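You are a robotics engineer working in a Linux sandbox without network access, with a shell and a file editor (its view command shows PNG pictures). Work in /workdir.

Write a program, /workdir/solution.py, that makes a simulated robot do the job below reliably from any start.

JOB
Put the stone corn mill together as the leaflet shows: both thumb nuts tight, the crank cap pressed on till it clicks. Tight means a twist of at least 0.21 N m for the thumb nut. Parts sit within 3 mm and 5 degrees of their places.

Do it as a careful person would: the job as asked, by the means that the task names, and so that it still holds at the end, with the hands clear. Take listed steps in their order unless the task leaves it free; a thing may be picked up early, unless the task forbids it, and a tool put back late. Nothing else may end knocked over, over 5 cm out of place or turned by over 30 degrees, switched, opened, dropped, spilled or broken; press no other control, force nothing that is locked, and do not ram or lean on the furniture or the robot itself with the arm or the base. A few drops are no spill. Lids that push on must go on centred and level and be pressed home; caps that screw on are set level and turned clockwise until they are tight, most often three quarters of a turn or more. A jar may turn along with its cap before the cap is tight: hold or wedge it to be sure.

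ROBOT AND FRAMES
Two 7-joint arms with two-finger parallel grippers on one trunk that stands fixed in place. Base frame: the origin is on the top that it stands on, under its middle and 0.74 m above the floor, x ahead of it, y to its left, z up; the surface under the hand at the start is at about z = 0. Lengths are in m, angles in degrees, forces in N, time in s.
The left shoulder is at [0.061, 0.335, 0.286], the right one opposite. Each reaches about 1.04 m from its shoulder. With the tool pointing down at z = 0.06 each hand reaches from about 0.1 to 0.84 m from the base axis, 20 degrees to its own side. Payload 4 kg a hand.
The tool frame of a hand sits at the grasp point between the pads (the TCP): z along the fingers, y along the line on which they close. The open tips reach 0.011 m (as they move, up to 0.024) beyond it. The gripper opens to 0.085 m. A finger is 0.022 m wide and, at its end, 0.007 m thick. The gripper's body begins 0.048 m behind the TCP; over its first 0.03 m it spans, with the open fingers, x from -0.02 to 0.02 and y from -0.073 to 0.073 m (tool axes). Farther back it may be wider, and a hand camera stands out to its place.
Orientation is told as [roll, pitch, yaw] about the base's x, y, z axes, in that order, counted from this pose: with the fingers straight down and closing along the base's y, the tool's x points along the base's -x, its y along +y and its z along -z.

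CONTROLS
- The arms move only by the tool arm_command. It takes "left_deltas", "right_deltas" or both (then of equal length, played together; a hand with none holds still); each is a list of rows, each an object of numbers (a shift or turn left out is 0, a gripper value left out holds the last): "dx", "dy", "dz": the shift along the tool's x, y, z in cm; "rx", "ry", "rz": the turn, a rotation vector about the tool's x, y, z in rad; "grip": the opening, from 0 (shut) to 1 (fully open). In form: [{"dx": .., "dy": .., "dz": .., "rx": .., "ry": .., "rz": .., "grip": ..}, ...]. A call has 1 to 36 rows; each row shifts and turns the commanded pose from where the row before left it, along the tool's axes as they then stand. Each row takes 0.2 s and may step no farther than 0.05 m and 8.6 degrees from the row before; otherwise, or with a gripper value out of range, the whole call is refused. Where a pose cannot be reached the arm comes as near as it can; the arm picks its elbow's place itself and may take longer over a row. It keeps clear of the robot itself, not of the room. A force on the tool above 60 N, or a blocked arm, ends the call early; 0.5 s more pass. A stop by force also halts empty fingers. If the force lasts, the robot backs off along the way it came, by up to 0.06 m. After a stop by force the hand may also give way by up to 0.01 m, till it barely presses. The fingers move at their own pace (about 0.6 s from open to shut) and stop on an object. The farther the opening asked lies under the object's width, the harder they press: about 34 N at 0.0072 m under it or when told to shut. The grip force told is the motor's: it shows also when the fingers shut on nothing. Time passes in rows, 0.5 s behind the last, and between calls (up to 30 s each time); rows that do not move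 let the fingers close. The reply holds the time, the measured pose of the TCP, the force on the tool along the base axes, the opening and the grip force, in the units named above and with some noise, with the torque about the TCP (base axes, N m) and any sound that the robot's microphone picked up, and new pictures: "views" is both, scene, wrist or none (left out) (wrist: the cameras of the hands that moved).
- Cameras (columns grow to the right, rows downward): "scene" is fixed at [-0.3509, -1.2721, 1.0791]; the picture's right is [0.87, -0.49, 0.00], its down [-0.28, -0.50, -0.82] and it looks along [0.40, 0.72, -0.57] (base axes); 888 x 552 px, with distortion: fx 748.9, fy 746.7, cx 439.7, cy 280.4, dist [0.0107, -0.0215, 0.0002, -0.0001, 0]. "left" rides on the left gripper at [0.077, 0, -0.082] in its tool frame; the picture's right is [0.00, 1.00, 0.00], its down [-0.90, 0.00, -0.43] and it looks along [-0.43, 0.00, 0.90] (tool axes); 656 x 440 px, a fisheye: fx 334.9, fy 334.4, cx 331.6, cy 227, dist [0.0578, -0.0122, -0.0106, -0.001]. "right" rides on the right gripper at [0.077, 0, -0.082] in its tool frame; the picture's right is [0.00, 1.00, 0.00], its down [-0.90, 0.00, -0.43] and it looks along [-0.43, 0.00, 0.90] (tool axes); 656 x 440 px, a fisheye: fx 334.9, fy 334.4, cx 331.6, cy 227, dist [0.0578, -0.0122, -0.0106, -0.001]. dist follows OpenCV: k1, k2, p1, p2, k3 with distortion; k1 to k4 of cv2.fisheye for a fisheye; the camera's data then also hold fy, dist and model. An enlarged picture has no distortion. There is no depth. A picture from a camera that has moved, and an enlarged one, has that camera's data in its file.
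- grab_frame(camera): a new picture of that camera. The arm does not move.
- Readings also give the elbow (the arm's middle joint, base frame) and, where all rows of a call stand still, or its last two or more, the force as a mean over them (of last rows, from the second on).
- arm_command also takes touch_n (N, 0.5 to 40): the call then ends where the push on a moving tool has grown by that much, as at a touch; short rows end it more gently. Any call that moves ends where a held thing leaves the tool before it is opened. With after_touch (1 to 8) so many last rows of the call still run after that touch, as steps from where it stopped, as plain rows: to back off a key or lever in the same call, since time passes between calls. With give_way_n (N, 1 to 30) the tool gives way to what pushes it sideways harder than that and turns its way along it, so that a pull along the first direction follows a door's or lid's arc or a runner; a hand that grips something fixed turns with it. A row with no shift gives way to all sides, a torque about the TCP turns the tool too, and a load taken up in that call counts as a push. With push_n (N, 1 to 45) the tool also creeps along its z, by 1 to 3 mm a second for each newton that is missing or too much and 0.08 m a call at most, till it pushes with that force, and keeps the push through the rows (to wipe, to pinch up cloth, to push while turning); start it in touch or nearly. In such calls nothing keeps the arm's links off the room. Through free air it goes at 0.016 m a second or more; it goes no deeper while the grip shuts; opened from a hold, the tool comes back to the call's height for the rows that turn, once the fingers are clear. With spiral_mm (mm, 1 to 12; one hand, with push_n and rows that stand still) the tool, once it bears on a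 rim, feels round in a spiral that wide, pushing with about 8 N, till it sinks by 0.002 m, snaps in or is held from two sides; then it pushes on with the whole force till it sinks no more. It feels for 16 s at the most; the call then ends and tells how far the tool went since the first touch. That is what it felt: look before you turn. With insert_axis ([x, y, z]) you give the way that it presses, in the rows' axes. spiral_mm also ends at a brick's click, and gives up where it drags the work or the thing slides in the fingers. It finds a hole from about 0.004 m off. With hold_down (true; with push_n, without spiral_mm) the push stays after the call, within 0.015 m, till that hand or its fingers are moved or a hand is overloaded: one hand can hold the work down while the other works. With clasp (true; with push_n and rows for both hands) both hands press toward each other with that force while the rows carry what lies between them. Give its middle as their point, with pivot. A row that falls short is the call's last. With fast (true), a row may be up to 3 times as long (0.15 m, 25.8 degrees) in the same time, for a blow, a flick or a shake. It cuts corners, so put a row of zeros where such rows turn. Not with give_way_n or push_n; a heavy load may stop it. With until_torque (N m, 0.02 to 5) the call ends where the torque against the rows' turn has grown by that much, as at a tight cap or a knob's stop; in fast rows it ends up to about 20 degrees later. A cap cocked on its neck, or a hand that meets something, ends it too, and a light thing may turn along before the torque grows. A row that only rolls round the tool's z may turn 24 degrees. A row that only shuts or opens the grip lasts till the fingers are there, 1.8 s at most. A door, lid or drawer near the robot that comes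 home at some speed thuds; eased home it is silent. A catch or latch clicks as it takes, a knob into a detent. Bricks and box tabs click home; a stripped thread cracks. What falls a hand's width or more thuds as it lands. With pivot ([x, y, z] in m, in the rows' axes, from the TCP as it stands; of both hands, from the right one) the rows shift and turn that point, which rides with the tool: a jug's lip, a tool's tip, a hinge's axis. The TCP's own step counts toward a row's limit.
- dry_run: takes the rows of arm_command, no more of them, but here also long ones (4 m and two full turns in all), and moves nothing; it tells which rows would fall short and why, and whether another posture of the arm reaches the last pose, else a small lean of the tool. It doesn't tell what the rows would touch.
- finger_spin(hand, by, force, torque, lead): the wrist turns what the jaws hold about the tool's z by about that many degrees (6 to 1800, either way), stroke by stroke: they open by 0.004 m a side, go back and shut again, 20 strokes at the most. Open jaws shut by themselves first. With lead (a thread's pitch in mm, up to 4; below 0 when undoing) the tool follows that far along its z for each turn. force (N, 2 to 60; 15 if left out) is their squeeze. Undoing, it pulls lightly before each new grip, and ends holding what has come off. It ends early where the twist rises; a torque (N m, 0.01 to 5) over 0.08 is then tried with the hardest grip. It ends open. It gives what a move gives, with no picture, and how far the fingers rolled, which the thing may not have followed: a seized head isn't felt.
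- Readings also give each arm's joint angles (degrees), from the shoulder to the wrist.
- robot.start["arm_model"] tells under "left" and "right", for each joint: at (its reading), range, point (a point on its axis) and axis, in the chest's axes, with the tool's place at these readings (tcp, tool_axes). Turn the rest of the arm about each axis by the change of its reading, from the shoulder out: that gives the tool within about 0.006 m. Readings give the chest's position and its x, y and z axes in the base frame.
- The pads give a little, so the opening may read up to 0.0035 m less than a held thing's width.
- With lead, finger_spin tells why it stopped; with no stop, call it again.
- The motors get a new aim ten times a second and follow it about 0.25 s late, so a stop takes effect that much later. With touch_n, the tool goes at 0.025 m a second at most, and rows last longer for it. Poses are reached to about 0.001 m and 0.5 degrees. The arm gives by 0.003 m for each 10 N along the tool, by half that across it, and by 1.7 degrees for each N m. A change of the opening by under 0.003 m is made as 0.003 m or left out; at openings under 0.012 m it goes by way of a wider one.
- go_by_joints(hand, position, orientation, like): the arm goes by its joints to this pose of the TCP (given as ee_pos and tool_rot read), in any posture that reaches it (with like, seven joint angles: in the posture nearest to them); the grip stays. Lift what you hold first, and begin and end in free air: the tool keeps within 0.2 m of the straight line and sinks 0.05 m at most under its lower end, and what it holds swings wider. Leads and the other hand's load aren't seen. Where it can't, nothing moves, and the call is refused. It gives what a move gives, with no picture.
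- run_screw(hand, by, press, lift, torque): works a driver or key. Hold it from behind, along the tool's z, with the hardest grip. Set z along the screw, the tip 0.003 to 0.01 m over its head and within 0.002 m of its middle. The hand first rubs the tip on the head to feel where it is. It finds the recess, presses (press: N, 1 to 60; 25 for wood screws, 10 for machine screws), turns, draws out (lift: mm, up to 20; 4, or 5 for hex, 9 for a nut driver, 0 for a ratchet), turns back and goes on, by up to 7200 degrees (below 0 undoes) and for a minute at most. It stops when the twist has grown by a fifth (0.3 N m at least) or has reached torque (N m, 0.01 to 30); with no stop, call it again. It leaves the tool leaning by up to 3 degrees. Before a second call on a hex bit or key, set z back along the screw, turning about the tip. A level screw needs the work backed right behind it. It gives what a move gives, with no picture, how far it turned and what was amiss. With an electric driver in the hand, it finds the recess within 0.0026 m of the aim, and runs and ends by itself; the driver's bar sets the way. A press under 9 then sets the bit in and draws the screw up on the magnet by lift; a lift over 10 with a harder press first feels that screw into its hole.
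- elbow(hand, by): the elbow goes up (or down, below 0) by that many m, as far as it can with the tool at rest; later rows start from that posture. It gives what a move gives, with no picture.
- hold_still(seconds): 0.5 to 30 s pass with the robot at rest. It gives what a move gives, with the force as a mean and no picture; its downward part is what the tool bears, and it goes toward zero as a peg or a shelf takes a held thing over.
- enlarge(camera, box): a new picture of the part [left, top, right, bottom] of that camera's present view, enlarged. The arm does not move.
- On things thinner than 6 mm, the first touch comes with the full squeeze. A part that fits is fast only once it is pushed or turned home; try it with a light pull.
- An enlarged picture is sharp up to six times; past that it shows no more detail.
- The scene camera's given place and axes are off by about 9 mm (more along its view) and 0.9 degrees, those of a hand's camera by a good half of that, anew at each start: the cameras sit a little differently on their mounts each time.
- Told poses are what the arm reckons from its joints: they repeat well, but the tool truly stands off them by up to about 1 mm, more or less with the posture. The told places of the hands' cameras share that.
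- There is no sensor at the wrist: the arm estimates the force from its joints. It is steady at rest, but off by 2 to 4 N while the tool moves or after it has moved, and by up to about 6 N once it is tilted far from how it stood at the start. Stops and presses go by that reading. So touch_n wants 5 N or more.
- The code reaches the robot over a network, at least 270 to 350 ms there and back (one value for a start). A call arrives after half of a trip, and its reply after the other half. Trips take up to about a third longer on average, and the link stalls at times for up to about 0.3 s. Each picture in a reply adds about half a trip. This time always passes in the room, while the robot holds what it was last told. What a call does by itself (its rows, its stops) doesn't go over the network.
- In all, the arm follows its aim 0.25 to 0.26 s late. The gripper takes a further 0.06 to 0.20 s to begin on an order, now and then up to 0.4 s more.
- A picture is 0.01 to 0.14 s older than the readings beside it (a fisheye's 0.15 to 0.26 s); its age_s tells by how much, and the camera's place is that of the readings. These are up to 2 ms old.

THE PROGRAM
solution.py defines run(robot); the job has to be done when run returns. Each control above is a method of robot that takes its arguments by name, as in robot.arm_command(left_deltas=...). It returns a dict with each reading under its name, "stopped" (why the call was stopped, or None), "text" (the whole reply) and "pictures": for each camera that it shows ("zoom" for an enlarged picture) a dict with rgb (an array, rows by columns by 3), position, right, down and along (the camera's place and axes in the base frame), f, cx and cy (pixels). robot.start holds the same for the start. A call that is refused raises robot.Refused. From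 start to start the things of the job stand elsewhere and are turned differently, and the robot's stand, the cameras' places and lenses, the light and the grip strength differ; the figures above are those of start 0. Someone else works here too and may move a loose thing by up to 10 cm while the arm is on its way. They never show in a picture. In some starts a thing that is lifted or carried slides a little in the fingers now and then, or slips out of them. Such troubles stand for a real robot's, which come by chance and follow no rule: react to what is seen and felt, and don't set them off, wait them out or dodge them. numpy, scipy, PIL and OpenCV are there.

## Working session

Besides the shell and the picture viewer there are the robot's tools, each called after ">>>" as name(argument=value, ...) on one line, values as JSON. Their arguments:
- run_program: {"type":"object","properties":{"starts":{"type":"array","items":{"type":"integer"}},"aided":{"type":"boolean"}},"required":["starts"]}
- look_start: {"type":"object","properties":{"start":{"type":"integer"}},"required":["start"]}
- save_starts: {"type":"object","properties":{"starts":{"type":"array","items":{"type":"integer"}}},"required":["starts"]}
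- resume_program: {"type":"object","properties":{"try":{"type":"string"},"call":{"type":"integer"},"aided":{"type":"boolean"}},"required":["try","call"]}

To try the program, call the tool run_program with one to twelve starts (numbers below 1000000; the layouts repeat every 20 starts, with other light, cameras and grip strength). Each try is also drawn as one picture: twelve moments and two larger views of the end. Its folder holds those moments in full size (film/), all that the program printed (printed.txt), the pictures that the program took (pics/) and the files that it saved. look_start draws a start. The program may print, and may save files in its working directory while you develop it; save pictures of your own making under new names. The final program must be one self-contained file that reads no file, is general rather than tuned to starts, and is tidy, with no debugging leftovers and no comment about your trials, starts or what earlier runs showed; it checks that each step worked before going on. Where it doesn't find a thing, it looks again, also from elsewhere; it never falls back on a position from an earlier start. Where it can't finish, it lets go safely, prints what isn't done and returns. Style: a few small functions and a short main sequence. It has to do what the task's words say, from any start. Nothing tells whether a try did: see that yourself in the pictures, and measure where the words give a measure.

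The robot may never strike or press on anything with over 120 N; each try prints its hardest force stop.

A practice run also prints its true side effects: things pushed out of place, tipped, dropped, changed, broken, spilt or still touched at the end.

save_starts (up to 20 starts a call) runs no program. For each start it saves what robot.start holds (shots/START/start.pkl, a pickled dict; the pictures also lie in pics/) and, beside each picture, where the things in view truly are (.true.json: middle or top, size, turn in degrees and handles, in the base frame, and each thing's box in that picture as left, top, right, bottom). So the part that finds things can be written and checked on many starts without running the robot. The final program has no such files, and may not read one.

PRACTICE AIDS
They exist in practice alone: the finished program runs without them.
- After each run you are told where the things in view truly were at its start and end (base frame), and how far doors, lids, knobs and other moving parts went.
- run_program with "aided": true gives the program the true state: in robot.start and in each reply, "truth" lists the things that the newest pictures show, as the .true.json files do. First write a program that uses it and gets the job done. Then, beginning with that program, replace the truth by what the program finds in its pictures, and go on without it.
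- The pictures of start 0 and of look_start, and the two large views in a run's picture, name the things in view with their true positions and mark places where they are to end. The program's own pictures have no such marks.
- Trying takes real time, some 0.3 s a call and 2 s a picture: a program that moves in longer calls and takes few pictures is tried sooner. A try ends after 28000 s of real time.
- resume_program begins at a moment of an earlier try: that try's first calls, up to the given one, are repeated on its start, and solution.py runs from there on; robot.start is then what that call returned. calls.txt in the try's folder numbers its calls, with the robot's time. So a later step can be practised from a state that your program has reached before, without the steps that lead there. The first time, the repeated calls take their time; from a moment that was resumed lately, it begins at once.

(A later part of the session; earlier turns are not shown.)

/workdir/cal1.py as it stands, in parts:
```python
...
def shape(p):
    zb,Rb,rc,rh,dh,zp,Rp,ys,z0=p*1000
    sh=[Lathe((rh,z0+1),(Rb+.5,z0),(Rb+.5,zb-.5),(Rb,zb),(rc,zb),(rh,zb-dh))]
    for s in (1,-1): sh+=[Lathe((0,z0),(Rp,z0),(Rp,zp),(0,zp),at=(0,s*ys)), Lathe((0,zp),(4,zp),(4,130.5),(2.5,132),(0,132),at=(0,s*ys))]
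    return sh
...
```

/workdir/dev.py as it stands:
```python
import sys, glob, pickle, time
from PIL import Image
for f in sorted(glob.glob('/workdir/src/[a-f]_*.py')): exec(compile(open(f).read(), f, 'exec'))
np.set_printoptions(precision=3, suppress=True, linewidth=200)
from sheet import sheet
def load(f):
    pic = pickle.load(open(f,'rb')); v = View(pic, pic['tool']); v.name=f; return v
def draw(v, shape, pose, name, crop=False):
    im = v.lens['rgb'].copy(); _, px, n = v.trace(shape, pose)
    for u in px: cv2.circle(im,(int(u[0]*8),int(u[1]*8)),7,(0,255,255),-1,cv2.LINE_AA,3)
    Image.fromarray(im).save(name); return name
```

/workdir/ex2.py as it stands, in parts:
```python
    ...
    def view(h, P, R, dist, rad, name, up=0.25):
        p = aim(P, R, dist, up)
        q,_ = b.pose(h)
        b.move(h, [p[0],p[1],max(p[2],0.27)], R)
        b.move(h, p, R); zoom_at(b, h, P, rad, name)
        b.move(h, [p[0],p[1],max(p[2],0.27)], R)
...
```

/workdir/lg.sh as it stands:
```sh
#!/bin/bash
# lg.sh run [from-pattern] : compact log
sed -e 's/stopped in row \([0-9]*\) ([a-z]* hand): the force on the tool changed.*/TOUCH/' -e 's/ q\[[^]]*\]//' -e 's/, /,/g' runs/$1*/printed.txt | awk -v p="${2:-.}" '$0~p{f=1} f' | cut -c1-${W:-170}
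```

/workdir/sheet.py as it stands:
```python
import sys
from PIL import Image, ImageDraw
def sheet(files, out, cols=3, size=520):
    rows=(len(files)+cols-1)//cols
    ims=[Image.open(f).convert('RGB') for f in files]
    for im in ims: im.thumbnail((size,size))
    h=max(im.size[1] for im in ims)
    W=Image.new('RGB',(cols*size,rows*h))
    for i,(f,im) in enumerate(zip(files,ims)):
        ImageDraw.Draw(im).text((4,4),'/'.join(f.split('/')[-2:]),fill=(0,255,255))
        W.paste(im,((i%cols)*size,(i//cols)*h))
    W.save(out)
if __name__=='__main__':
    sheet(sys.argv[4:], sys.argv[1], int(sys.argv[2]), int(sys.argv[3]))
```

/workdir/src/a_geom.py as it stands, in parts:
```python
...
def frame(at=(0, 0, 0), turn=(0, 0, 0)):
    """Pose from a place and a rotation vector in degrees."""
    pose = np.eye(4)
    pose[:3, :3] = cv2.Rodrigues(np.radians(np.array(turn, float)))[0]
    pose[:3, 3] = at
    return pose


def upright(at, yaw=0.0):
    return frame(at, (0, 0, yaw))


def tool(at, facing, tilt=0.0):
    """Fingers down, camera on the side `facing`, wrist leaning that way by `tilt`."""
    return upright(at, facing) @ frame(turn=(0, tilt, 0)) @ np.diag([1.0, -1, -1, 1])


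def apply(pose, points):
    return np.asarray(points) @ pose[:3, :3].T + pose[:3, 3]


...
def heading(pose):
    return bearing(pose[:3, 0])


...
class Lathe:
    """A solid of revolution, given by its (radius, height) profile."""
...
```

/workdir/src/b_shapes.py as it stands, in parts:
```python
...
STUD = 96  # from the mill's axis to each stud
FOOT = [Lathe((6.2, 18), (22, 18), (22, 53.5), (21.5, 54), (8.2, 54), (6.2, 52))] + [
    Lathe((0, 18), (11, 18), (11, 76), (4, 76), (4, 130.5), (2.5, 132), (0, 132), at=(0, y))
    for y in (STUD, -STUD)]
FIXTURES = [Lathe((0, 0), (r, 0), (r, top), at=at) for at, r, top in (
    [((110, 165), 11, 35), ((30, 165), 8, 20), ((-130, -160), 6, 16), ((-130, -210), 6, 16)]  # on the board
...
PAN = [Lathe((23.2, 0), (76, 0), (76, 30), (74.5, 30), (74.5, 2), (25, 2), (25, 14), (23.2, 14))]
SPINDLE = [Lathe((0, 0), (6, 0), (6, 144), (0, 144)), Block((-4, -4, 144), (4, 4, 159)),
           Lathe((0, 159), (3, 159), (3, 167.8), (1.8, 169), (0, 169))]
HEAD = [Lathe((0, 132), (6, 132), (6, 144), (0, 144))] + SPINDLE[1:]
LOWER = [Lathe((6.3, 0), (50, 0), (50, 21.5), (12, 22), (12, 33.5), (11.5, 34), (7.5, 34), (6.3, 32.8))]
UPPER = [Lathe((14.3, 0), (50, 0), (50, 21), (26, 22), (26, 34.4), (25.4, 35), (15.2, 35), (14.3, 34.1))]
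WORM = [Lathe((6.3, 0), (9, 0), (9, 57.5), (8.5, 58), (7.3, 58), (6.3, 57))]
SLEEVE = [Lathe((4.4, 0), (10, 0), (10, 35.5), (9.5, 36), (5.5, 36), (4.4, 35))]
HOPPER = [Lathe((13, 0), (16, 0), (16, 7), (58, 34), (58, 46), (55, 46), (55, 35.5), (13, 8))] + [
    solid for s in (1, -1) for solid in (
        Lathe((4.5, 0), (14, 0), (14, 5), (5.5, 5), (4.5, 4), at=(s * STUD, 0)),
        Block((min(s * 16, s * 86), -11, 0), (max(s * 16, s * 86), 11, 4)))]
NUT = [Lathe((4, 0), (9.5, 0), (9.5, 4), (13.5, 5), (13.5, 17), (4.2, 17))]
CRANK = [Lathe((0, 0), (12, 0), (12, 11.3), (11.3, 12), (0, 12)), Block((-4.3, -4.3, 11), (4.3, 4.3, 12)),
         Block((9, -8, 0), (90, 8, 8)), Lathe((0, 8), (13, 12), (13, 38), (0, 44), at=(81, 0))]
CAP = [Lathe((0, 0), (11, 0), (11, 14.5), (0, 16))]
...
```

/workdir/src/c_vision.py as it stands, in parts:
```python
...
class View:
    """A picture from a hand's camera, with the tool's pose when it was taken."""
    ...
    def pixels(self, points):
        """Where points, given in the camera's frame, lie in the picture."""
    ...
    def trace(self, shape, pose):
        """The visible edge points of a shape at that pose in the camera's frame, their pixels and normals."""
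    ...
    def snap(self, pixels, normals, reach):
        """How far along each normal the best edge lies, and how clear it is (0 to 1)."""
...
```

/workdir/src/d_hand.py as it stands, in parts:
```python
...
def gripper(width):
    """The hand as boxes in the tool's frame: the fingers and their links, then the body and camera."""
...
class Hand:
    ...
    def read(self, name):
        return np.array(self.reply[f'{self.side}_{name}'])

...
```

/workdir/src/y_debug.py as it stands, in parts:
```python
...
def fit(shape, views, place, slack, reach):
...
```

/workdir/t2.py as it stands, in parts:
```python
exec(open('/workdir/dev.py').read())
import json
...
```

```bash
cd /workdir; W=220 ./lg.sh 012 'state 11' | head -60;  python3 sheet.py v/a.png 4 400 $(ls runs/012_start0/o*.jpg | tail -8)
```

```text
== state 11 after call 357
#358 t761 r  p[420.5,-500.2,340.8] d[0.5,-0.1,0.8] F[-1,2,1] w36.5  
#359 t763 l {'grip': 34.0} p[419.9,300.4,339.9] d[-0.1,0.4,-0.1] F[-2,0,3] w33.4  
#360 t770 l  p[250.7,-86.8,82.0] d[0.7,0.2,-0.1] F[1,1,2] w33.4  
    (o361)    locate 0.57 [0.03,0.99] 0.0
#362 t772 l  p[251.1,-87.5,51.8] d[0.9,0.5,0.7] F[0,1,1] w33.4  
#363 t773 l {'touch_n': 10} p[250.5,-88.1,39.4] d[0.3,-0.1,0.3] F[-1,1,1] w33.4  
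#364 t775 l {'grip': 0.0} p[250.8,-87.9,39.3] d[0.5,0.1,0.1] F[-1,1,1] w21.7  
    held [0.12,0.54,27.3]
    (o365)    in hand 0.43 [-0.47,-0.39,-1.07] [-0.05,0.27,-0.01]
#366 t777 l  p[250.4,-88.1,59.6] d[-0.1,-0.1,0.4] F[1,0,0] w21.7  
    (o367)    in hand 0.39 [-0.36,-0.08,0.42] [-0.02,0.44,0.02]
#368 t782 l  p[372.4,-40.5,264.0] d[-0.7,0.1,0.4] F[1,1,1] w21.7  
    (o369)    in hand 0.54 [-0.84,-0.07,0.95] [0.03,-0.48,0.03]
#370 t784 l  p[373.1,-41.0,256.3] d[-0.5,0.0,-0.3] F[0,1,2] w21.7  
    (o371)    locate 0.63 [-2.25,0.41] -1.71
#372 t786 l  p[369.6,-41.0,229.9] d[-0.6,-0.4,0.3] F[1,0,2] w21.7  
#373 t791 l {'touch_n': 7} p[370.4,-41.5,217.0] d[0.4,-0.8,8.6] F[0,0,4] w21.7 TOUCH
    above 2.42
#374 t792 l  p[370.9,-40.9,216.7] d[0.5,0.6,1.2] F[0,0,6] w21.7  
    above 2.11
#375 t794 l  p[371.1,-41.4,216.6] d[0.5,-0.1,2.2] F[0,0,8] w21.7  
    above 2.01
#376 t795 l  p[370.9,-41.8,216.5] d[-0.2,-0.4,1.4] F[0,0,9] w21.7  
    above 1.91
#377 t797 l  p[371.4,-41.5,215.7] d[0.4,0.0,1.6] F[1,0,10] w21.7  {'heard': 'snap'}
    above 1.11
#378 t798 l  p[371.6,-41.8,215.6] d[0.2,-0.3,1.4] F[1,1,12] w21.7  
    above 1.01
#379 t800 l  p[371.3,-42.0,215.6] d[-0.2,-0.4,2.4] F[0,1,15] w21.7  
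    above 1.0
#380 t801 l  p[371.5,-41.9,215.5] d[0.2,0.1,1.4] F[0,0,16] w21.7  
    above 0.9
#381 t803 l  p[371.8,-42.2,215.2] d[0.4,-0.2,2.1] F[0,2,20] w21.7  
    above 0.6
    (o382)    in hand 0.63 [-0.55,-0.05,0.31] [0.05,-0.18,0.05]
#383 t805 l {'grip': 34.0} p[371.8,-42.3,215.2] d[0.0,-0.1,0.0] F[1,0,1] w34.6  
#384 t806 l  p[370.8,-40.8,254.4] d[-1.0,1.4,-10.8] F[2,1,1] w34.6  
#385 t808 l  p[371.8,-42.5,265.4] d[0.0,-0.3,0.2] F[1,0,1] w34.6  
    (o386)    locate 0.61 [0.33,-0.98] -0.0
#387 t813 l  p[419.8,300.0,339.7] d[-0.2,0.1,-0.3] F[2,0,1] w34.6  
#388 t815 r  p[420.5,-500.0,340.8] d[0.5,0.1,0.8] F[-1,2,0] w36.5  
```

View /workdir/v/a.png

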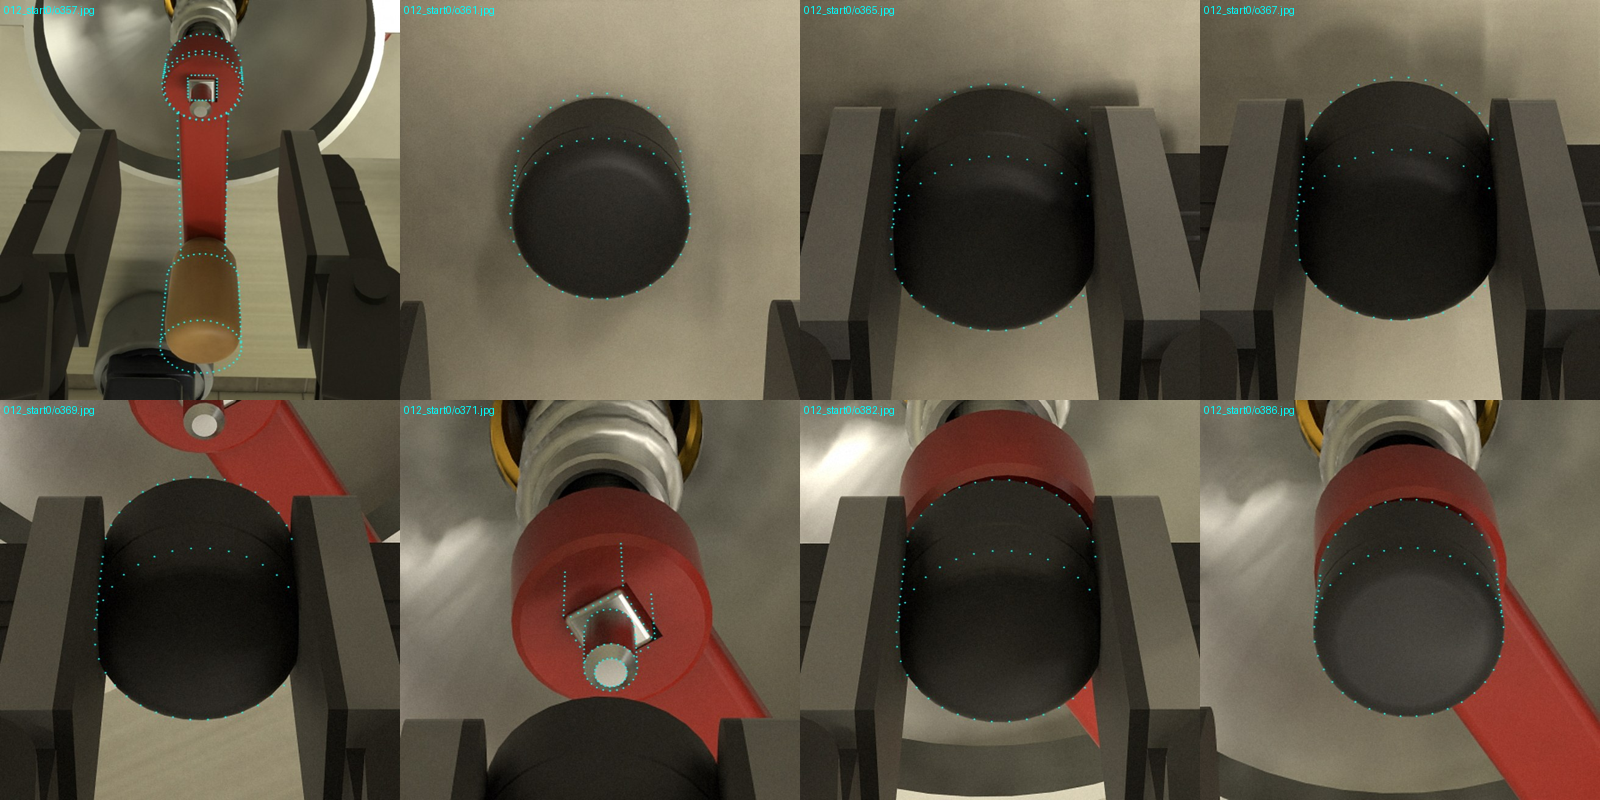

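```bash
cd /workdir && cat > dims.py <<'E'
exec(open('/workdir/dev.py').read())
import collections
def ld(run,n):
    p=pickle.load(open(glob.glob(f'runs/{run}*/v{n:03d}.pkl')[0],'rb')); v=View(p,p['tool'],gripper(p['width']+0.002)[:7]); v.n=n; v.run=run; v.side=p['side']; v.mount=p['mount']; return v
def rings(shape,views,place,slack,values,win=0.0008,prior=0.001):
    R=[];M=[];Wt=[];K=[];D=[]
    slack=np.array(slack,float)
    for v in views:
        pose=place(values,v); pts,px,nm=v.trace(shape,pose)
        per=v.lens['f']/norm(apply(pose,pts),axis=1).mean()
        miss,w=v.snap(px,nm,np.clip(win*per,3,20))
        J=np.array([((v.pixels(apply(place(values+d,v),pts))-px)*nm).sum(1)*100 for d in np.diag(slack/100)]).T
        for i,p in enumerate(pts):
            key=None
            for s in shape:
                if isinstance(s,Lathe):
                    q=p-s.at; r=norm(q[:2])
                    for a,b in s.profile:
                        if abs(a-r)<1e-7 and abs(b-q[2])<1e-7: key=(round(a*1000,2),round(b*1000,2)); rad=np.r_[q[:2]/r,0]
                    if key is None:
                        for a,b in s.profile:
                            if abs(a-r)<1e-7: key=(round(a*1000,2),-1); rad=np.r_[q[:2]/r,0]
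            d=(0,0) if key is None else [((v.pixels(apply(pose,p+1e-4*e))-px[i])@nm[i])*1e4*prior for e in (rad,np.array([0,0,1.]))]
            K.append(key);D.append(np.array(d)/per*1e4);R.append(J[i]/per*1e4);M.append(miss[i]/per*1e4);Wt.append(w[i])
    keys=sorted({k for k in K if k}); R=np.array(R);M=np.array(M);Wt=np.array(Wt)
    A=np.zeros((len(M),2*len(keys)))
    for i,k in enumerate(K):
        if k: j=keys.index(k); A[i,2*j:2*j+2]=D[i]
    A=np.c_[R,A]; left=M*0
    for c in (10,5,3,2,1.5,1,1):
        t=Wt/(1+(left/c)**2)**2/4
        H=A.T*t@A+np.eye(A.shape[1]); x=np.linalg.solve(H,A.T*t@M); left=M-A@x
    sd=np.sqrt(np.diag(inv(H))); n=len(slack)
    print('  pose step',x[:n]*slack*np.where(slack<0.1,1000,1))
    for j,k in enumerate(keys):
        m=np.array([q==k for q in K])
        print(f'  {k}: r {k[0]+x[n+2*j]*prior*1000:.2f}±{sd[n+2*j]*prior*1000:.2f} z {k[1]+x[n+2*j+1]*prior*1000:.2f}±{sd[n+2*j+1]*prior*1000:.2f} n{m.sum()} good {np.mean((Wt*(abs(left)<1.2))[m]):.2f}')
def calib(run,show=False):
    out={}
    V=[ld(run,n) for n in range(1,32) if glob.glob(f'runs/{run}*/v{n:03d}.pkl')]
    st=pickle.load(open(glob.glob(f'runs/{run}*/state_0.pkl')[0],'rb'))
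    for side,(mount,mill) in zip(('left','right'),st['hands']):
        W=[v for v in V if v.side==side]
        place=lambda v,view: inv(view.tool@mount@frame(v[:3],v[3:6]))@mill@upright((*v[6:8],0),v[8])
        sl=[0.005]*3+[0.6]*3+[0.01,0.01,1]
        val,q=fit(FOOT,W,place,sl,0.002)
        out[side]=mount@frame(val[:3],val[3:6]); M=mill@upright((*val[6:8],0),val[8]); out[side+'mill']=M
        print(side,'q',round(q,2),val[:3]*1000,val[3:6],M[:2,3]*1000,round(heading(M),2))
        if show: rings(FOOT,W[1:],place,sl,val,0.0012)
    return out
if __name__=='__main__':
    calib('008',True)
E
sed -i 's/(11, 76), (4, 76)/(11, 74), (4, 74)/' src/b_shapes.py; python3 dims.py
```

```text
left q 0.72 [-0.157 -0.139  0.149] [-0.022  0.037 -0.026] [372.164 -40.236] 0.19
  pose step [-0.849 -0.12   0.124 -0.024  0.278 -0.666 -0.05  -0.026  0.709]
  (np.float64(2.5), np.float64(132.0)): r 2.94±0.02 z 131.98±0.32 n115 good 0.50
  (np.float64(4.0), -1): r 4.00±0.02 z -1.00±1.00 n261 good 0.52
  (np.float64(4.0), np.float64(74.0)): r 3.95±0.06 z 73.84±0.34 n78 good 0.57
  (np.float64(4.0), np.float64(130.5)): r 4.03±0.02 z 130.41±0.32 n115 good 0.39
  (np.float64(6.2), np.float64(18.0)): r 5.99±0.37 z 17.93±0.94 n10 good 0.50
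  (np.float64(6.2), np.float64(52.0)): r 6.24±0.03 z 51.91±0.33 n87 good 0.74
  (np.float64(8.2), np.float64(54.0)): r 8.26±0.03 z 53.92±0.33 n96 good 0.69
  (np.float64(11.0), -1): r 10.93±0.02 z -1.00±1.00 n312 good 0.71
  (np.float64(11.0), np.float64(18.0)): r 10.96±0.06 z 17.99±0.35 n101 good 0.66
  (np.float64(11.0), np.float64(74.0)): r 10.95±0.02 z 73.95±0.32 n187 good 0.61
  (np.float64(21.5), np.float64(54.0)): r 21.38±0.04 z 53.81±0.33 n156 good 0.46
  (np.float64(22.0), -1): r 21.95±0.03 z -1.00±1.00 n108 good 0.63
  (np.float64(22.0), np.float64(18.0)): r 21.92±0.08 z 18.30±0.55 n66 good 0.53
  (np.float64(22.0), np.float64(53.5)): r 21.94±0.03 z 53.32±0.33 n159 good 0.55
right q 0.7 [ 0.03   0.034 -0.015] [ 0.009 -0.013  0.048] [371.884 -39.887] -0.03
  pose step [ 0.548  0.     0.087  0.004 -0.185  0.428 -0.005 -0.028 -0.485]
  (np.float64(2.5), np.float64(132.0)): r 2.98±0.02 z 131.95±0.32 n112 good 0.62
  (np.float64(4.0), -1): r 4.00±0.01 z -1.00±1.00 n265 good 0.65
  (np.float64(4.0), np.float64(74.0)): r 4.00±0.05 z 73.92±0.33 n78 good 0.56
  (np.float64(4.0), np.float64(130.5)): r 3.99±0.02 z 130.26±0.32 n117 good 0.51
  (np.float64(6.2), np.float64(18.0)): r 6.44±0.42 z 18.09±0.94 n1 good 0.99
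  (np.float64(6.2), np.float64(52.0)): r 6.23±0.03 z 52.00±0.33 n87 good 0.77
  (np.float64(8.2), np.float64(54.0)): r 8.26±0.03 z 54.02±0.33 n96 good 0.73
  (np.float64(11.0), -1): r 10.89±0.02 z -1.00±1.00 n310 good 0.60
  (np.float64(11.0), np.float64(18.0)): r 10.94±0.06 z 17.91±0.35 n101 good 0.58
  (np.float64(11.0), np.float64(74.0)): r 10.93±0.02 z 73.90±0.32 n169 good 0.67
  (np.float64(21.5), np.float64(54.0)): r 21.35±0.03 z 53.96±0.33 n156 good 0.50
  (np.float64(22.0), -1): r 21.96±0.03 z -1.00±1.00 n108 good 0.60
  (np.float64(22.0), np.float64(18.0)): r 21.93±0.08 z 18.27±0.53 n66 good 0.57
  (np.float64(22.0), np.float64(53.5)): r 21.98±0.03 z 53.45±0.33 n159 good 0.46
```

```bash
cd /workdir && python3 - <<'E'
s=open('src/b_shapes.py').read()
a=s.index("FOOT = "); b=s.index("FIXTURES")
s=s[:a]+'''FOOT = [Lathe((6.2, 18), (22, 18), (22, 53.4), (21.4, 54), (8.2, 54), (6.2, 52))] + [
    Lathe((0, 18), (11, 18), (11, 74), (4, 74), (4, 130.4), (3, 132), (0, 132), at=(0, y)) for y in (STUD, -STUD)]
'''+s[b:]
s=s.replace("(50, 21.5), (12, 22), (12, 33.5), (11.5, 34)","(50, 20), (12.5, 20), (12.5, 33.5), (12, 34)")
open('src/b_shapes.py','w').write(s)
s=open('dims.py').read()
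s=s.replace("key=(round(a*1000,2),round(b*1000,2))","key=(round(float(a)*1000,2),round(float(b)*1000,2))").replace("key=(round(a*1000,2),-1)","key=(round(float(a)*1000,2),-1)")
open('dims.py','w').write(s)
E
cat > dims2.py <<'E'
exec(open('/workdir/dims.py').read().split("if __name__")[0])
def old(name):
    p=pickle.load(open(f'runs/004_start0/{name}.pkl','rb')); v=View(p,p['tool'],gripper(0.085)[:7]); v.side=p['side']; return v
st=pickle.load(open('runs/008_start0/state_0.pkl','rb'))
MT={}
for side,(mount,mill) in zip(('left','right'),st['hands']):
    W=[ld('008',n) for n in range(1,32) if glob.glob(f'runs/008*/v{n:03d}.pkl')]
    W=[v for v in W if v.side==side]+[old(f'{k}_{side}{i}') for k in ('foot','boss') for i in range(6)]
    place=lambda v,view: inv(view.tool@mount@frame(v[:3],v[3:6]))@mill@upright((*v[6:8],0),v[8])
    val,q=fit(FOOT,W,place,[0.005]*3+[0.6]*3+[0.01,0.01,1],0.002); MT[side]=mount@frame(val[:3],val[3:6]); M=mill@upright((*val[6:8],0),val[8])
    print(side,q,val[:3]*1000,val[3:6],M[:2,3]*1000,heading(M))
pickle.dump(MT,open('mt0.pkl','wb'))
E
python3 dims2.py
cat > dims3.py <<'E'
exec(open('/workdir/dims2.py').read().split("st=pickle")[0])
MT=pickle.load(open('mt0.pkl','rb'))
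J={'PAN':(PAN,(0.52,0.31),0,['pan_left0','pan_left1',('008',36),('008',40)]),
'LOWER':(LOWER,(0.277,0.275),0,['lower_left1',('008',70),('008',74)]),
'UPPER':(UPPER,(0.277,0.14),0,['upper_left0','upper_left1',('008',88),('008',92)]),
'WORM':(WORM,(0.503,-0.019),0,[('008',106),('008',110)]),
'SLEEVE':(SLEEVE,(0.376,-0.242),0,['sleeve_right0','sleeve_right1',('008',123)]),
'HOPPER':(HOPPER,(0.462,-0.302),90,['hopper_right0','hopper_right1',('008',158),('008',162)]),
'NUT':(NUT,(0.311,-0.396),0,[('010',175),('010',179)]),
'CAP':(CAP,(0.25,-0.087),0,['cap_right0','cap_right1',('012',361),('012',365)]),
'SPINDLE':(SPINDLE,(0.482,0.125),0,['spindle_left0','spindle_left1',('008',53),('008',57)]),
'CRANK':(CRANK,(0.332,-0.256),-90,['crank_right0','crank_right1',('011',349),('011',353)])}
out=[]
for k in sys.argv[1:] or J:
    sh,c,yaw,vs=J[k]; V=[old(x) if isinstance(x,str) else ld(*x) for x in vs]; T=upright((*c,0.012),yaw)
    for i,v in enumerate(V): v.i=i
    place=lambda p,v: inv(v.tool@MT[v.side])@T@upright((*(p[:2]+p[3+2*v.i:5+2*v.i]),0),p[2])
    sl=[0.002,0.002,2]+[0.0002]*(2*len(V))
    val,q=fit(sh,V,place,sl,0.003); print(k,round(q,2),val[:2]*1000,val[2],val[3:]*1000)
    rings(sh,V,place,sl,val,0.0012)
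    for i,v in enumerate(V[-2:]): out.append(draw(v,sh,place(val,v),f'v/d_{k}{i}.png'))
sheet(out,'v/a.png',3,656)
E
python3 dims3.py | grep -v "pose step"
```

```text
left 0.7751092140251066 [-0.119 -0.303  0.222] [-0.023  0.017  0.141] [372.149 -40.466] -0.014926183734032912
right 0.7600152102875473 [ 0.34  -0.075  0.134] [-0.002 -0.11  -0.046] [371.836 -39.908] 0.02632090041340488
PAN 0.54 [0.477 0.089] 0.007618917491358793 [ 0.06  -0.03   0.013 -0.125 -0.035  0.089 -0.033  0.068]
  (23.2, 0.0): r 23.65±0.08 z 0.79±0.27 n119 good 0.47
  (23.2, 14.0): r 23.46±0.02 z 13.39±0.10 n216 good 0.68
  (25.0, -1): r 25.47±0.05 z -1.00±1.00 n64 good 0.43
  (25.0, 2.0): r 24.92±0.15 z 0.84±0.32 n89 good 0.10
  (25.0, 14.0): r 25.56±0.03 z 13.43±0.10 n228 good 0.46
  (74.5, 2.0): r 74.25±0.08 z 2.39±0.16 n437 good 0.15
  (74.5, 30.0): r 74.55±0.04 z 29.47±0.09 n467 good 0.69
  (76.0, -1): r 75.80±0.11 z -1.00±1.00 n32 good 0.12
  (76.0, 0.0): r 75.96±0.24 z -0.06±0.78 n43 good 0.14
  (76.0, 30.0): r 76.12±0.04 z 29.47±0.09 n477 good 0.53
LOWER 0.56 [0.303 0.101] 0.0003842914376312969 [-0.027 -0.028  0.016  0.008  0.014  0.021]
  (6.3, 32.8): r 6.50±0.05 z 32.75±0.08 n60 good 0.88
  (7.5, 34.0): r 7.54±0.04 z 33.80±0.07 n93 good 0.92
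  (12.0, 34.0): r 12.39±0.03 z 33.74±0.07 n114 good 0.89
  (12.5, -1): r 12.74±0.06 z -1.00±1.00 n54 good 0.34
  (12.5, 20.0): r 12.84±0.10 z 20.08±0.13 n54 good 0.82
  (12.5, 33.5): r 12.39±0.04 z 33.72±0.08 n78 good 0.77
  (50.0, -1): r 50.09±0.05 z -1.00±1.00 n72 good 0.82
  (50.0, 0.0): r 50.00±0.07 z 0.18±0.14 n108 good 0.66
  (50.0, 20.0): r 50.06±0.04 z 19.23±0.08 n276 good 0.54
UPPER 0.71 [ 0.257 -0.169] 0.00041257680899341404 [ 0.086 -0.14  -0.117 -0.052  0.035  0.126 -0.001  0.064]
  (14.3, 0.0): r 14.77±0.21 z 0.37±0.83 n21 good 0.42
  (14.3, 34.1): r 14.45±0.03 z 33.98±0.06 n133 good 0.86
  (15.2, 35.0): r 15.46±0.02 z 35.02±0.05 n168 good 0.90
  (25.4, 35.0): r 25.41±0.02 z 35.01±0.05 n232 good 0.83
  (26.0, -1): r 25.98±0.04 z -1.00±1.00 n64 good 0.68
  (26.0, 22.0): r 25.94±0.06 z 21.27±0.10 n96 good 0.71
  (26.0, 34.4): r 25.99±0.03 z 34.35±0.06 n172 good 0.64
  (50.0, -1): r 50.02±0.04 z -1.00±1.00 n72 good 0.98
  (50.0, 0.0): r 49.99±0.06 z 0.20±0.12 n107 good 0.81
  (50.0, 21.0): r 50.05±0.03 z 20.31±0.07 n349 good 0.61
WORM 0.43 [-0.277 -0.272] -4.796897809842646e-05 [-0.066  0.111  0.063 -0.114]
  (6.3, 57.0): r 6.58±0.04 z 56.59±0.32 n58 good 0.80
  (7.3, 58.0): r 7.57±0.04 z 57.64±0.31 n60 good 0.96
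  (8.5, 58.0): r 8.36±0.07 z 58.59±0.32 n64 good 0.25
  (9.0, -1): r 9.10±0.06 z -1.00±1.00 n108 good 0.17
  (9.0, 0.0): r 9.62±0.18 z 0.13±0.66 n32 good 0.60
  (9.0, 57.5): r 8.97±0.04 z 57.65±0.32 n62 good 0.97
SLEEVE 0.56 [ 0.054 -0.011] 0.0018901419725780948 [-0.04  -0.06   0.125  0.032 -0.084  0.028]
  (4.4, 35.0): r 4.53±0.03 z 34.94±0.12 n68 good 0.78
  (5.5, 36.0): r 5.55±0.03 z 35.98±0.12 n84 good 0.71
  (9.5, 36.0): r 9.97±0.03 z 35.42±0.15 n102 good 0.62
  (10.0, -1): r 9.95±0.03 z -1.00±1.00 n108 good 0.74
  (10.0, 0.0): r 9.88±0.09 z 0.32±0.39 n49 good 0.56
  (10.0, 35.5): r 9.98±0.03 z 35.34±0.12 n91 good 0.85
HOPPER 0.69 [ 0.28  -0.228] 0.223491565242071 [ 0.084  0.036  0.023  0.039 -0.071  0.041 -0.033 -0.119]
  (4.5, 0.0): r 5.01±0.09 z -0.10±0.21 n65 good 0.45
  (4.5, 4.0): r 4.88±0.04 z 4.32±0.10 n161 good 0.19
  (5.5, 5.0): r 5.60±0.03 z 5.72±0.07 n185 good 0.43
  (13.0, 0.0): r 12.67±0.16 z 0.98±0.38 n74 good 0.06
  (13.0, 8.0): r 13.07±0.06 z 8.02±0.12 n149 good 0.16
  (14.0, -1): r 13.64±0.07 z -1.00±1.00 n66 good 0.14
  (14.0, 0.0): r 13.86±0.11 z -0.22±0.34 n68 good 0.19
  (14.0, 5.0): r 13.49±0.03 z 5.57±0.07 n287 good 0.29
  (55.0, 35.5): r 54.95±0.03 z 34.92±0.06 n240 good 0.57
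  (55.0, 46.0): r 54.83±0.02 z 45.81±0.04 n352 good 0.67
  (58.0, -1): r 57.94±0.03 z -1.00±1.00 n64 good 0.58
  (58.0, 34.0): r 57.96±0.04 z 33.71±0.09 n119 good 0.55
  (58.0, 46.0): r 58.02±0.02 z 45.87±0.04 n380 good 0.54
NUT 0.32 [0.201 0.237] 4.052237884602307e-05 [ 0.015  0.006 -0.013 -0.004]
  (4.2, 17.0): r 4.35±0.03 z 17.10±0.45 n52 good 0.98
  (13.5, -1): r 13.45±0.10 z -1.00±1.00 n24 good 0.39
  (13.5, 5.0): r 13.43±0.16 z 5.19±0.58 n34 good 0.56
  (13.5, 17.0): r 12.99±0.06 z 17.10±0.45 n73 good 0.76
CAP 0.43 [0.325 0.203] 0.0003072360675584946 [ 0.001 -0.02  -0.009  0.06   0.008 -0.011  0.003 -0.027]
  (11.0, -1): r 10.94±0.04 z -1.00±1.00 n66 good 0.64
  (11.0, 0.0): r 10.99±0.08 z -0.30±0.22 n67 good 0.57
  (11.0, 14.5): r 10.91±0.04 z 14.23±0.16 n139 good 0.39
SPINDLE 0.68 [0.262 0.006] -0.6067934970858774 [-0.035 -0.046 -0.082 -0.031  0.016 -0.011  0.104  0.088]
  (1.8, 169.0): r 1.80±0.03 z 168.81±0.07 n88 good 0.72
  (3.0, -1): r 3.00±0.03 z -1.00±1.00 n56 good 0.64
  (3.0, 159.0): r 3.03±0.06 z 158.78±0.11 n50 good 0.62
  (3.0, 167.8): r 3.02±0.03 z 167.59±0.08 n82 good 0.85
  (6.0, -1): r 5.97±0.04 z -1.00±1.00 n163 good 0.46
  (6.0, 0.0): r 5.88±0.24 z 0.05±0.93 n28 good 0.17
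  (6.0, 144.0): r 5.90±0.06 z 143.90±0.13 n74 good 0.33
CRANK 0.46 [-0.842  0.105] 0.22466374041225498 [-0.011  0.042  0.037 -0.017 -0.036 -0.011  0.002 -0.013]
  (11.3, 12.0): r 11.52±0.05 z 12.43±0.14 n137 good 0.23
  (12.0, -1): r 11.74±0.06 z -1.00±1.00 n45 good 0.32
  (12.0, 0.0): r 12.07±0.10 z -0.88±0.30 n51 good 0.51
  (12.0, 11.3): r 12.04±0.03 z 11.06±0.12 n133 good 0.39
  (13.0, -1): r 12.54±0.06 z -1.00±1.00 n88 good 0.19
  (13.0, 12.0): r 12.41±0.12 z 11.55±0.24 n74 good 0.12
  (13.0, 38.0): r 13.01±0.07 z 37.96±0.16 n117 good 0.09
```

```bash
cd /workdir && ls && wc -l src/* && cat src/a_geom.py src/b_shapes.py
```

```text
__pycache__
base.py
build.sh
cal0.py
cal1.py
cam0_left.npy
cam0_right.npy
cam1_left_cam.npy
cam1_left_tcp.npy
cam1_right_cam.npy
cam1_right_tcp.npy
dev.py
dims.py
dims2.py
dims3.py
ex1.py
ex2.py
ex3.py
ex4.py
hough.py
hough2.py
k0.py
lg.sh
m1.py
m2.py
m3.py
mt0.pkl
pics
runs
sheet.py
shots
solution.py
src
start0
t1.py
t2.py
v
v0.py
  153 src/a_geom.py
   75 src/b_shapes.py
  109 src/c_vision.py
  129 src/d_hand.py
   94 src/e_plan.py
  127 src/f_job.py
   62 src/y_debug.py
  749 total
"""Assemble the stone corn mill in the leaflet's order, guided by the hand cameras.

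Poses are 4x4 matrices in the base frame (m, degrees); shapes are written in mm.
"""
from dataclasses import dataclass, field

import cv2
import numpy as np
from numpy.linalg import inv, norm
from scipy.spatial.transform import Rotation


class Trouble(Exception):
    """A step did not work out."""


# ------------------------------------------------------------------ geometry

def frame(at=(0, 0, 0), turn=(0, 0, 0)):
    """Pose from a place and a rotation vector in degrees."""
    pose = np.eye(4)
    pose[:3, :3] = cv2.Rodrigues(np.radians(np.array(turn, float)))[0]
    pose[:3, 3] = at
    return pose


def upright(at, yaw=0.0):
    return frame(at, (0, 0, yaw))


def tool(at, facing, tilt=0.0):
    """Fingers down, camera on the side `facing`, wrist leaning that way by `tilt`."""
    return upright(at, facing) @ frame(turn=(0, tilt, 0)) @ np.diag([1.0, -1, -1, 1])


def apply(pose, points):
    return np.asarray(points) @ pose[:3, :3].T + pose[:3, 3]


def raised(pose, by):
    return frame((0, 0, by)) @ pose


def turn_of(pose):
    return Rotation.from_matrix(pose[:3, :3]).as_rotvec(degrees=True)


def bearing(vector):
    return np.degrees(np.arctan2(vector[1], vector[0]))


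def heading(pose):
    return bearing(pose[:3, 0])


def lean(pose):
    """Angle between a part's axis and the vertical."""
    return np.degrees(np.arccos(np.clip(pose[2, 2], -1, 1)))


def wrap(angle, period=360):
    return (angle + period / 2) % period - period / 2


def inside(polygon, u, v):
    hit = np.zeros(u.shape, bool)
    for (a, b), (c, d) in zip(polygon, np.roll(polygon, 1, 0)):
        if b != d:
            hit ^= ((b > v) != (d > v)) & (u < a + (c - a) * (v - b) / (d - b))
    return hit


def segment(start, end):
    """Points along a straight edge, and its direction at each."""
    start, end = np.array(start), np.array(end)
    length = norm(end - start)
    points = np.linspace(start, end, int(6 + min(length, 0.06) * 400))[1:-1]
    return points, np.tile((end - start) / length, (len(points), 1))


class Lathe:
    """A solid of revolution, given by its (radius, height) profile."""

    def __init__(self, *profile, at=(0, 0)):
        self.profile, self.at = np.array(profile) / 1000, np.array([*at, 0]) / 1000

    def holds(self, points):
        return inside(self.profile, norm((points - self.at)[..., :2], axis=-1), points[..., 2])

    def discs(self):
        return self.at + self.profile[:, 1:] * (0, 0, 1), self.profile[:, 0]

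    def skin(self):
        a = np.radians(np.arange(0, 360, 30))
        return np.vstack([self.at + np.stack([r * np.cos(a), r * np.sin(a), z + 0 * a], 1) for r, z in self.profile])

    def edges(self, eye):
        towards = eye - self.at
        for (r, z), (next_r, next_z) in zip(self.profile, np.roll(self.profile, -1, 0)):
            if r > 0:
                a = np.linspace(0, 2 * np.pi, int(20 + r * 1500), endpoint=False)
                yield (self.at + np.stack([r * np.cos(a), r * np.sin(a), z + 0 * a], 1),
                       np.stack([-np.sin(a), np.cos(a), 0 * a], 1))
            if r == next_r and next_z > z and 0 < r < norm(towards[:2]):
                half = np.degrees(np.arccos(r / norm(towards[:2])))
                for side in (half, -half):
                    rim = upright(self.at, bearing(towards) + side)
                    yield segment(*apply(rim, [(r, 0, z), (r, 0, next_z)]))


class Block:
    """An upright box between two corners."""

    def __init__(self, low, high):
        self.low, self.high = np.array(low) / 1000, np.array(high) / 1000

    def holds(self, points):
        return ((points > self.low) & (points < self.high)).all(-1)

    def grid(self, spacing):
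        counts = np.ceil((self.high - self.low) / spacing).astype(int) + 1
        return np.stack(np.meshgrid(*map(np.linspace, self.low, self.high, counts)), -1).reshape(-1, 3)

    def discs(self):
        points = self.grid(0.012)
        return points, np.full(len(points), 0.001)

    def skin(self):
        points = self.grid((0.014, 0.014, 0.04))
        return points[((points == self.low) | (points == self.high)).any(1)]

    def edges(self, eye):
        (x0, y0, z0), (x1, y1, z1) = self.low, self.high
        corners = [(x0, y0), (x1, y0), (x1, y1), (x0, y1)]
        for a, b in zip(corners, corners[1:] + corners[:1]):
            yield segment((*a, z1), (*b, z1))
            if z1 - z0 > 0.01:
                yield segment((*a, z0), (*a, z1))


def hidden(shape, points, eye):
    """Which of the points the shape hides from the eye."""
    rays = (eye - points) / norm(eye - points, axis=1, keepdims=True)
    samples = points[:, None] + rays[:, None] * np.geomspace(0.0006, 0.1, 50)[:, None]
    return np.any([solid.holds(samples).any(1) for solid in shape], 0)


def outline(shape, eye):
    """The shape's edge points that the eye sees, and their directions."""
    points, along = map(np.vstack, zip(*[edge for solid in shape for edge in solid.edges(eye)]))
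    seen = ~hidden(shape, points, eye)
    return points[seen], along[seen]


# ------------------------------------------------------------------ the mill

BOARD = 0.012  # height of the parts board
STUD = 96  # from the mill's axis to each stud

FOOT = [Lathe((6.2, 18), (22, 18), (22, 53.4), (21.4, 54), (8.2, 54), (6.2, 52))] + [
    Lathe((0, 18), (11, 18), (11, 74), (4, 74), (4, 130.4), (3, 132), (0, 132), at=(0, y)) for y in (STUD, -STUD)]
FIXTURES = [Lathe((0, 0), (r, 0), (r, top), at=at) for at, r, top in (
    [((110, 165), 11, 35), ((30, 165), 8, 20), ((-130, -160), 6, 16), ((-130, -210), 6, 16)]  # on the board
    + [((-120, -495), 35, 62), ((-100, -585), 35, 62), ((0, 0), 75, 16), ((0, 60), 80, 16), ((0, -60), 80, 16)]
    + [((240 + 0.5 * z, y), 50, z) for z in (50, 120, 190, 255) for y in range(-330, 331, 60)])]  # the leaflet
ROBOT = np.array([(0.06, 0.33, 0.055, 0.4), (0.06, -0.33, 0.055, 0.4), (0, 0, 0.07, 0.4)])
GAPE = 0.006  # room on each side of a part when the fingers come or go
PAN = [Lathe((23.2, 0), (76, 0), (76, 30), (74.5, 30), (74.5, 2), (25, 2), (25, 14), (23.2, 14))]
SPINDLE = [Lathe((0, 0), (6, 0), (6, 144), (0, 144)), Block((-4, -4, 144), (4, 4, 159)),
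           Lathe((0, 159), (3, 159), (3, 167.8), (1.8, 169), (0, 169))]
HEAD = [Lathe((0, 132), (6, 132), (6, 144), (0, 144))] + SPINDLE[1:]
LOWER = [Lathe((6.3, 0), (50, 0), (50, 20), (12.5, 20), (12.5, 33.5), (12, 34), (7.5, 34), (6.3, 32.8))]
UPPER = [Lathe((14.3, 0), (50, 0), (50, 21), (26, 22), (26, 34.4), (25.4, 35), (15.2, 35), (14.3, 34.1))]
WORM = [Lathe((6.3, 0), (9, 0), (9, 57.5), (8.5, 58), (7.3, 58), (6.3, 57))]
SLEEVE = [Lathe((4.4, 0), (10, 0), (10, 35.5), (9.5, 36), (5.5, 36), (4.4, 35))]
HOPPER = [Lathe((13, 0), (16, 0), (16, 7), (58, 34), (58, 46), (55, 46), (55, 35.5), (13, 8))] + [
    solid for s in (1, -1) for solid in (
        Lathe((4.5, 0), (14, 0), (14, 5), (5.5, 5), (4.5, 4), at=(s * STUD, 0)),
        Block((min(s * 16, s * 86), -11, 0), (max(s * 16, s * 86), 11, 4)))]
NUT = [Lathe((4, 0), (9.5, 0), (9.5, 4), (13.5, 5), (13.5, 17), (4.2, 17))]
CRANK = [Lathe((0, 0), (12, 0), (12, 11.3), (11.3, 12), (0, 12)), Block((-4.3, -4.3, 11), (4.3, 4.3, 12)),
         Block((9, -8, 0), (90, 8, 8)), Lathe((0, 8), (13, 12), (13, 38), (0, 44), at=(81, 0))]
CAP = [Lathe((0, 0), (11, 0), (11, 14.5), (0, 16))]



@dataclass
class Grip:
    """Where a part may be gripped (mm, in its own frame)."""
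    at: tuple  # how far down the fingertips reach
    width: float
    tilts: tuple = (0, 10, 20, 30, 40)
    facings: tuple = tuple(range(0, 360, 15))

    def pose(self, facing, tilt):
        sine = np.sin(np.radians(tilt))
        at = np.array(self.at) / 1000 + (0, 0, 0.011 * (1 - abs(sine)) * abs(sine))
        return tool(at, facing, tilt) @ frame((-0.011 * sine, 0, -tip(self.width / 1000)))


@dataclass(eq=False)
class Part:
    name: str
    shape: list
    seat: tuple  # where its base belongs (mm, in the foot's frame)
    entry: float  # how far above the seat it first meets what it goes on to (mm)
    grip: Grip
    spare: Grip = None  # for moving it to where the proper grip is possible
    yaws: tuple = ()  # its headings on the seat; none if it is round
    pose: np.ndarray = None


def parts():
    """The parts in the leaflet's order."""
    nut = Grip((0, 0, 6), 27, (0,)), Grip((0, 0, 4), 27)
    return [
        Part('pan', PAN, (0, 0, 18), 36, Grip((0, 0, 4), 53, (0, 10))),
        Part('spindle', SPINDLE, (0, 0, 18), 36, Grip((0, 0, 114), 12, (0,)), yaws=(0, 90, 180, 270)),
        Part('lower stone', LOWER, (0, 0, 54), 133, Grip((0, 0, 23.5), 24, (30, 35))),
        Part('upper stone', UPPER, (0, 0, 74.5), 112.5, Grip((0, 0, 23.5), 52, (30, 35))),
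        Part('worm', WORM, (0, 0, 88), 99, Grip((0, 0, 37), 23, (0,)), Grip((0, 0, 30), 23)),
        Part('left sleeve', SLEEVE, (0, STUD, 74), 58, Grip((0, 0, 16), 20)),
        Part('right sleeve', SLEEVE, (0, -STUD, 74), 58, Grip((0, 0, 16), 20)),
        Part('hopper', HOPPER, (0, 0, 110), 77, Grip((0, 56.5, 36.5), 4, (0,), (0, 180)), yaws=(90, 270)),
        Part('left nut', NUT, (0, STUD, 115), 17, *nut),
        Part('right nut', NUT, (0, -STUD, 115), 17, *nut),
        Part('crank', CRANK, (0, 0, 162), 25, Grip((0, 0, 1.5), 24, (0,), (0, 180)), Grip((82, 0, 16), 26), (180,)),
        Part('cap', CAP, (0, 0, 175), 12, Grip((0, 0, 3), 22, (0,)), Grip((0, 0, 3), 22))]
```

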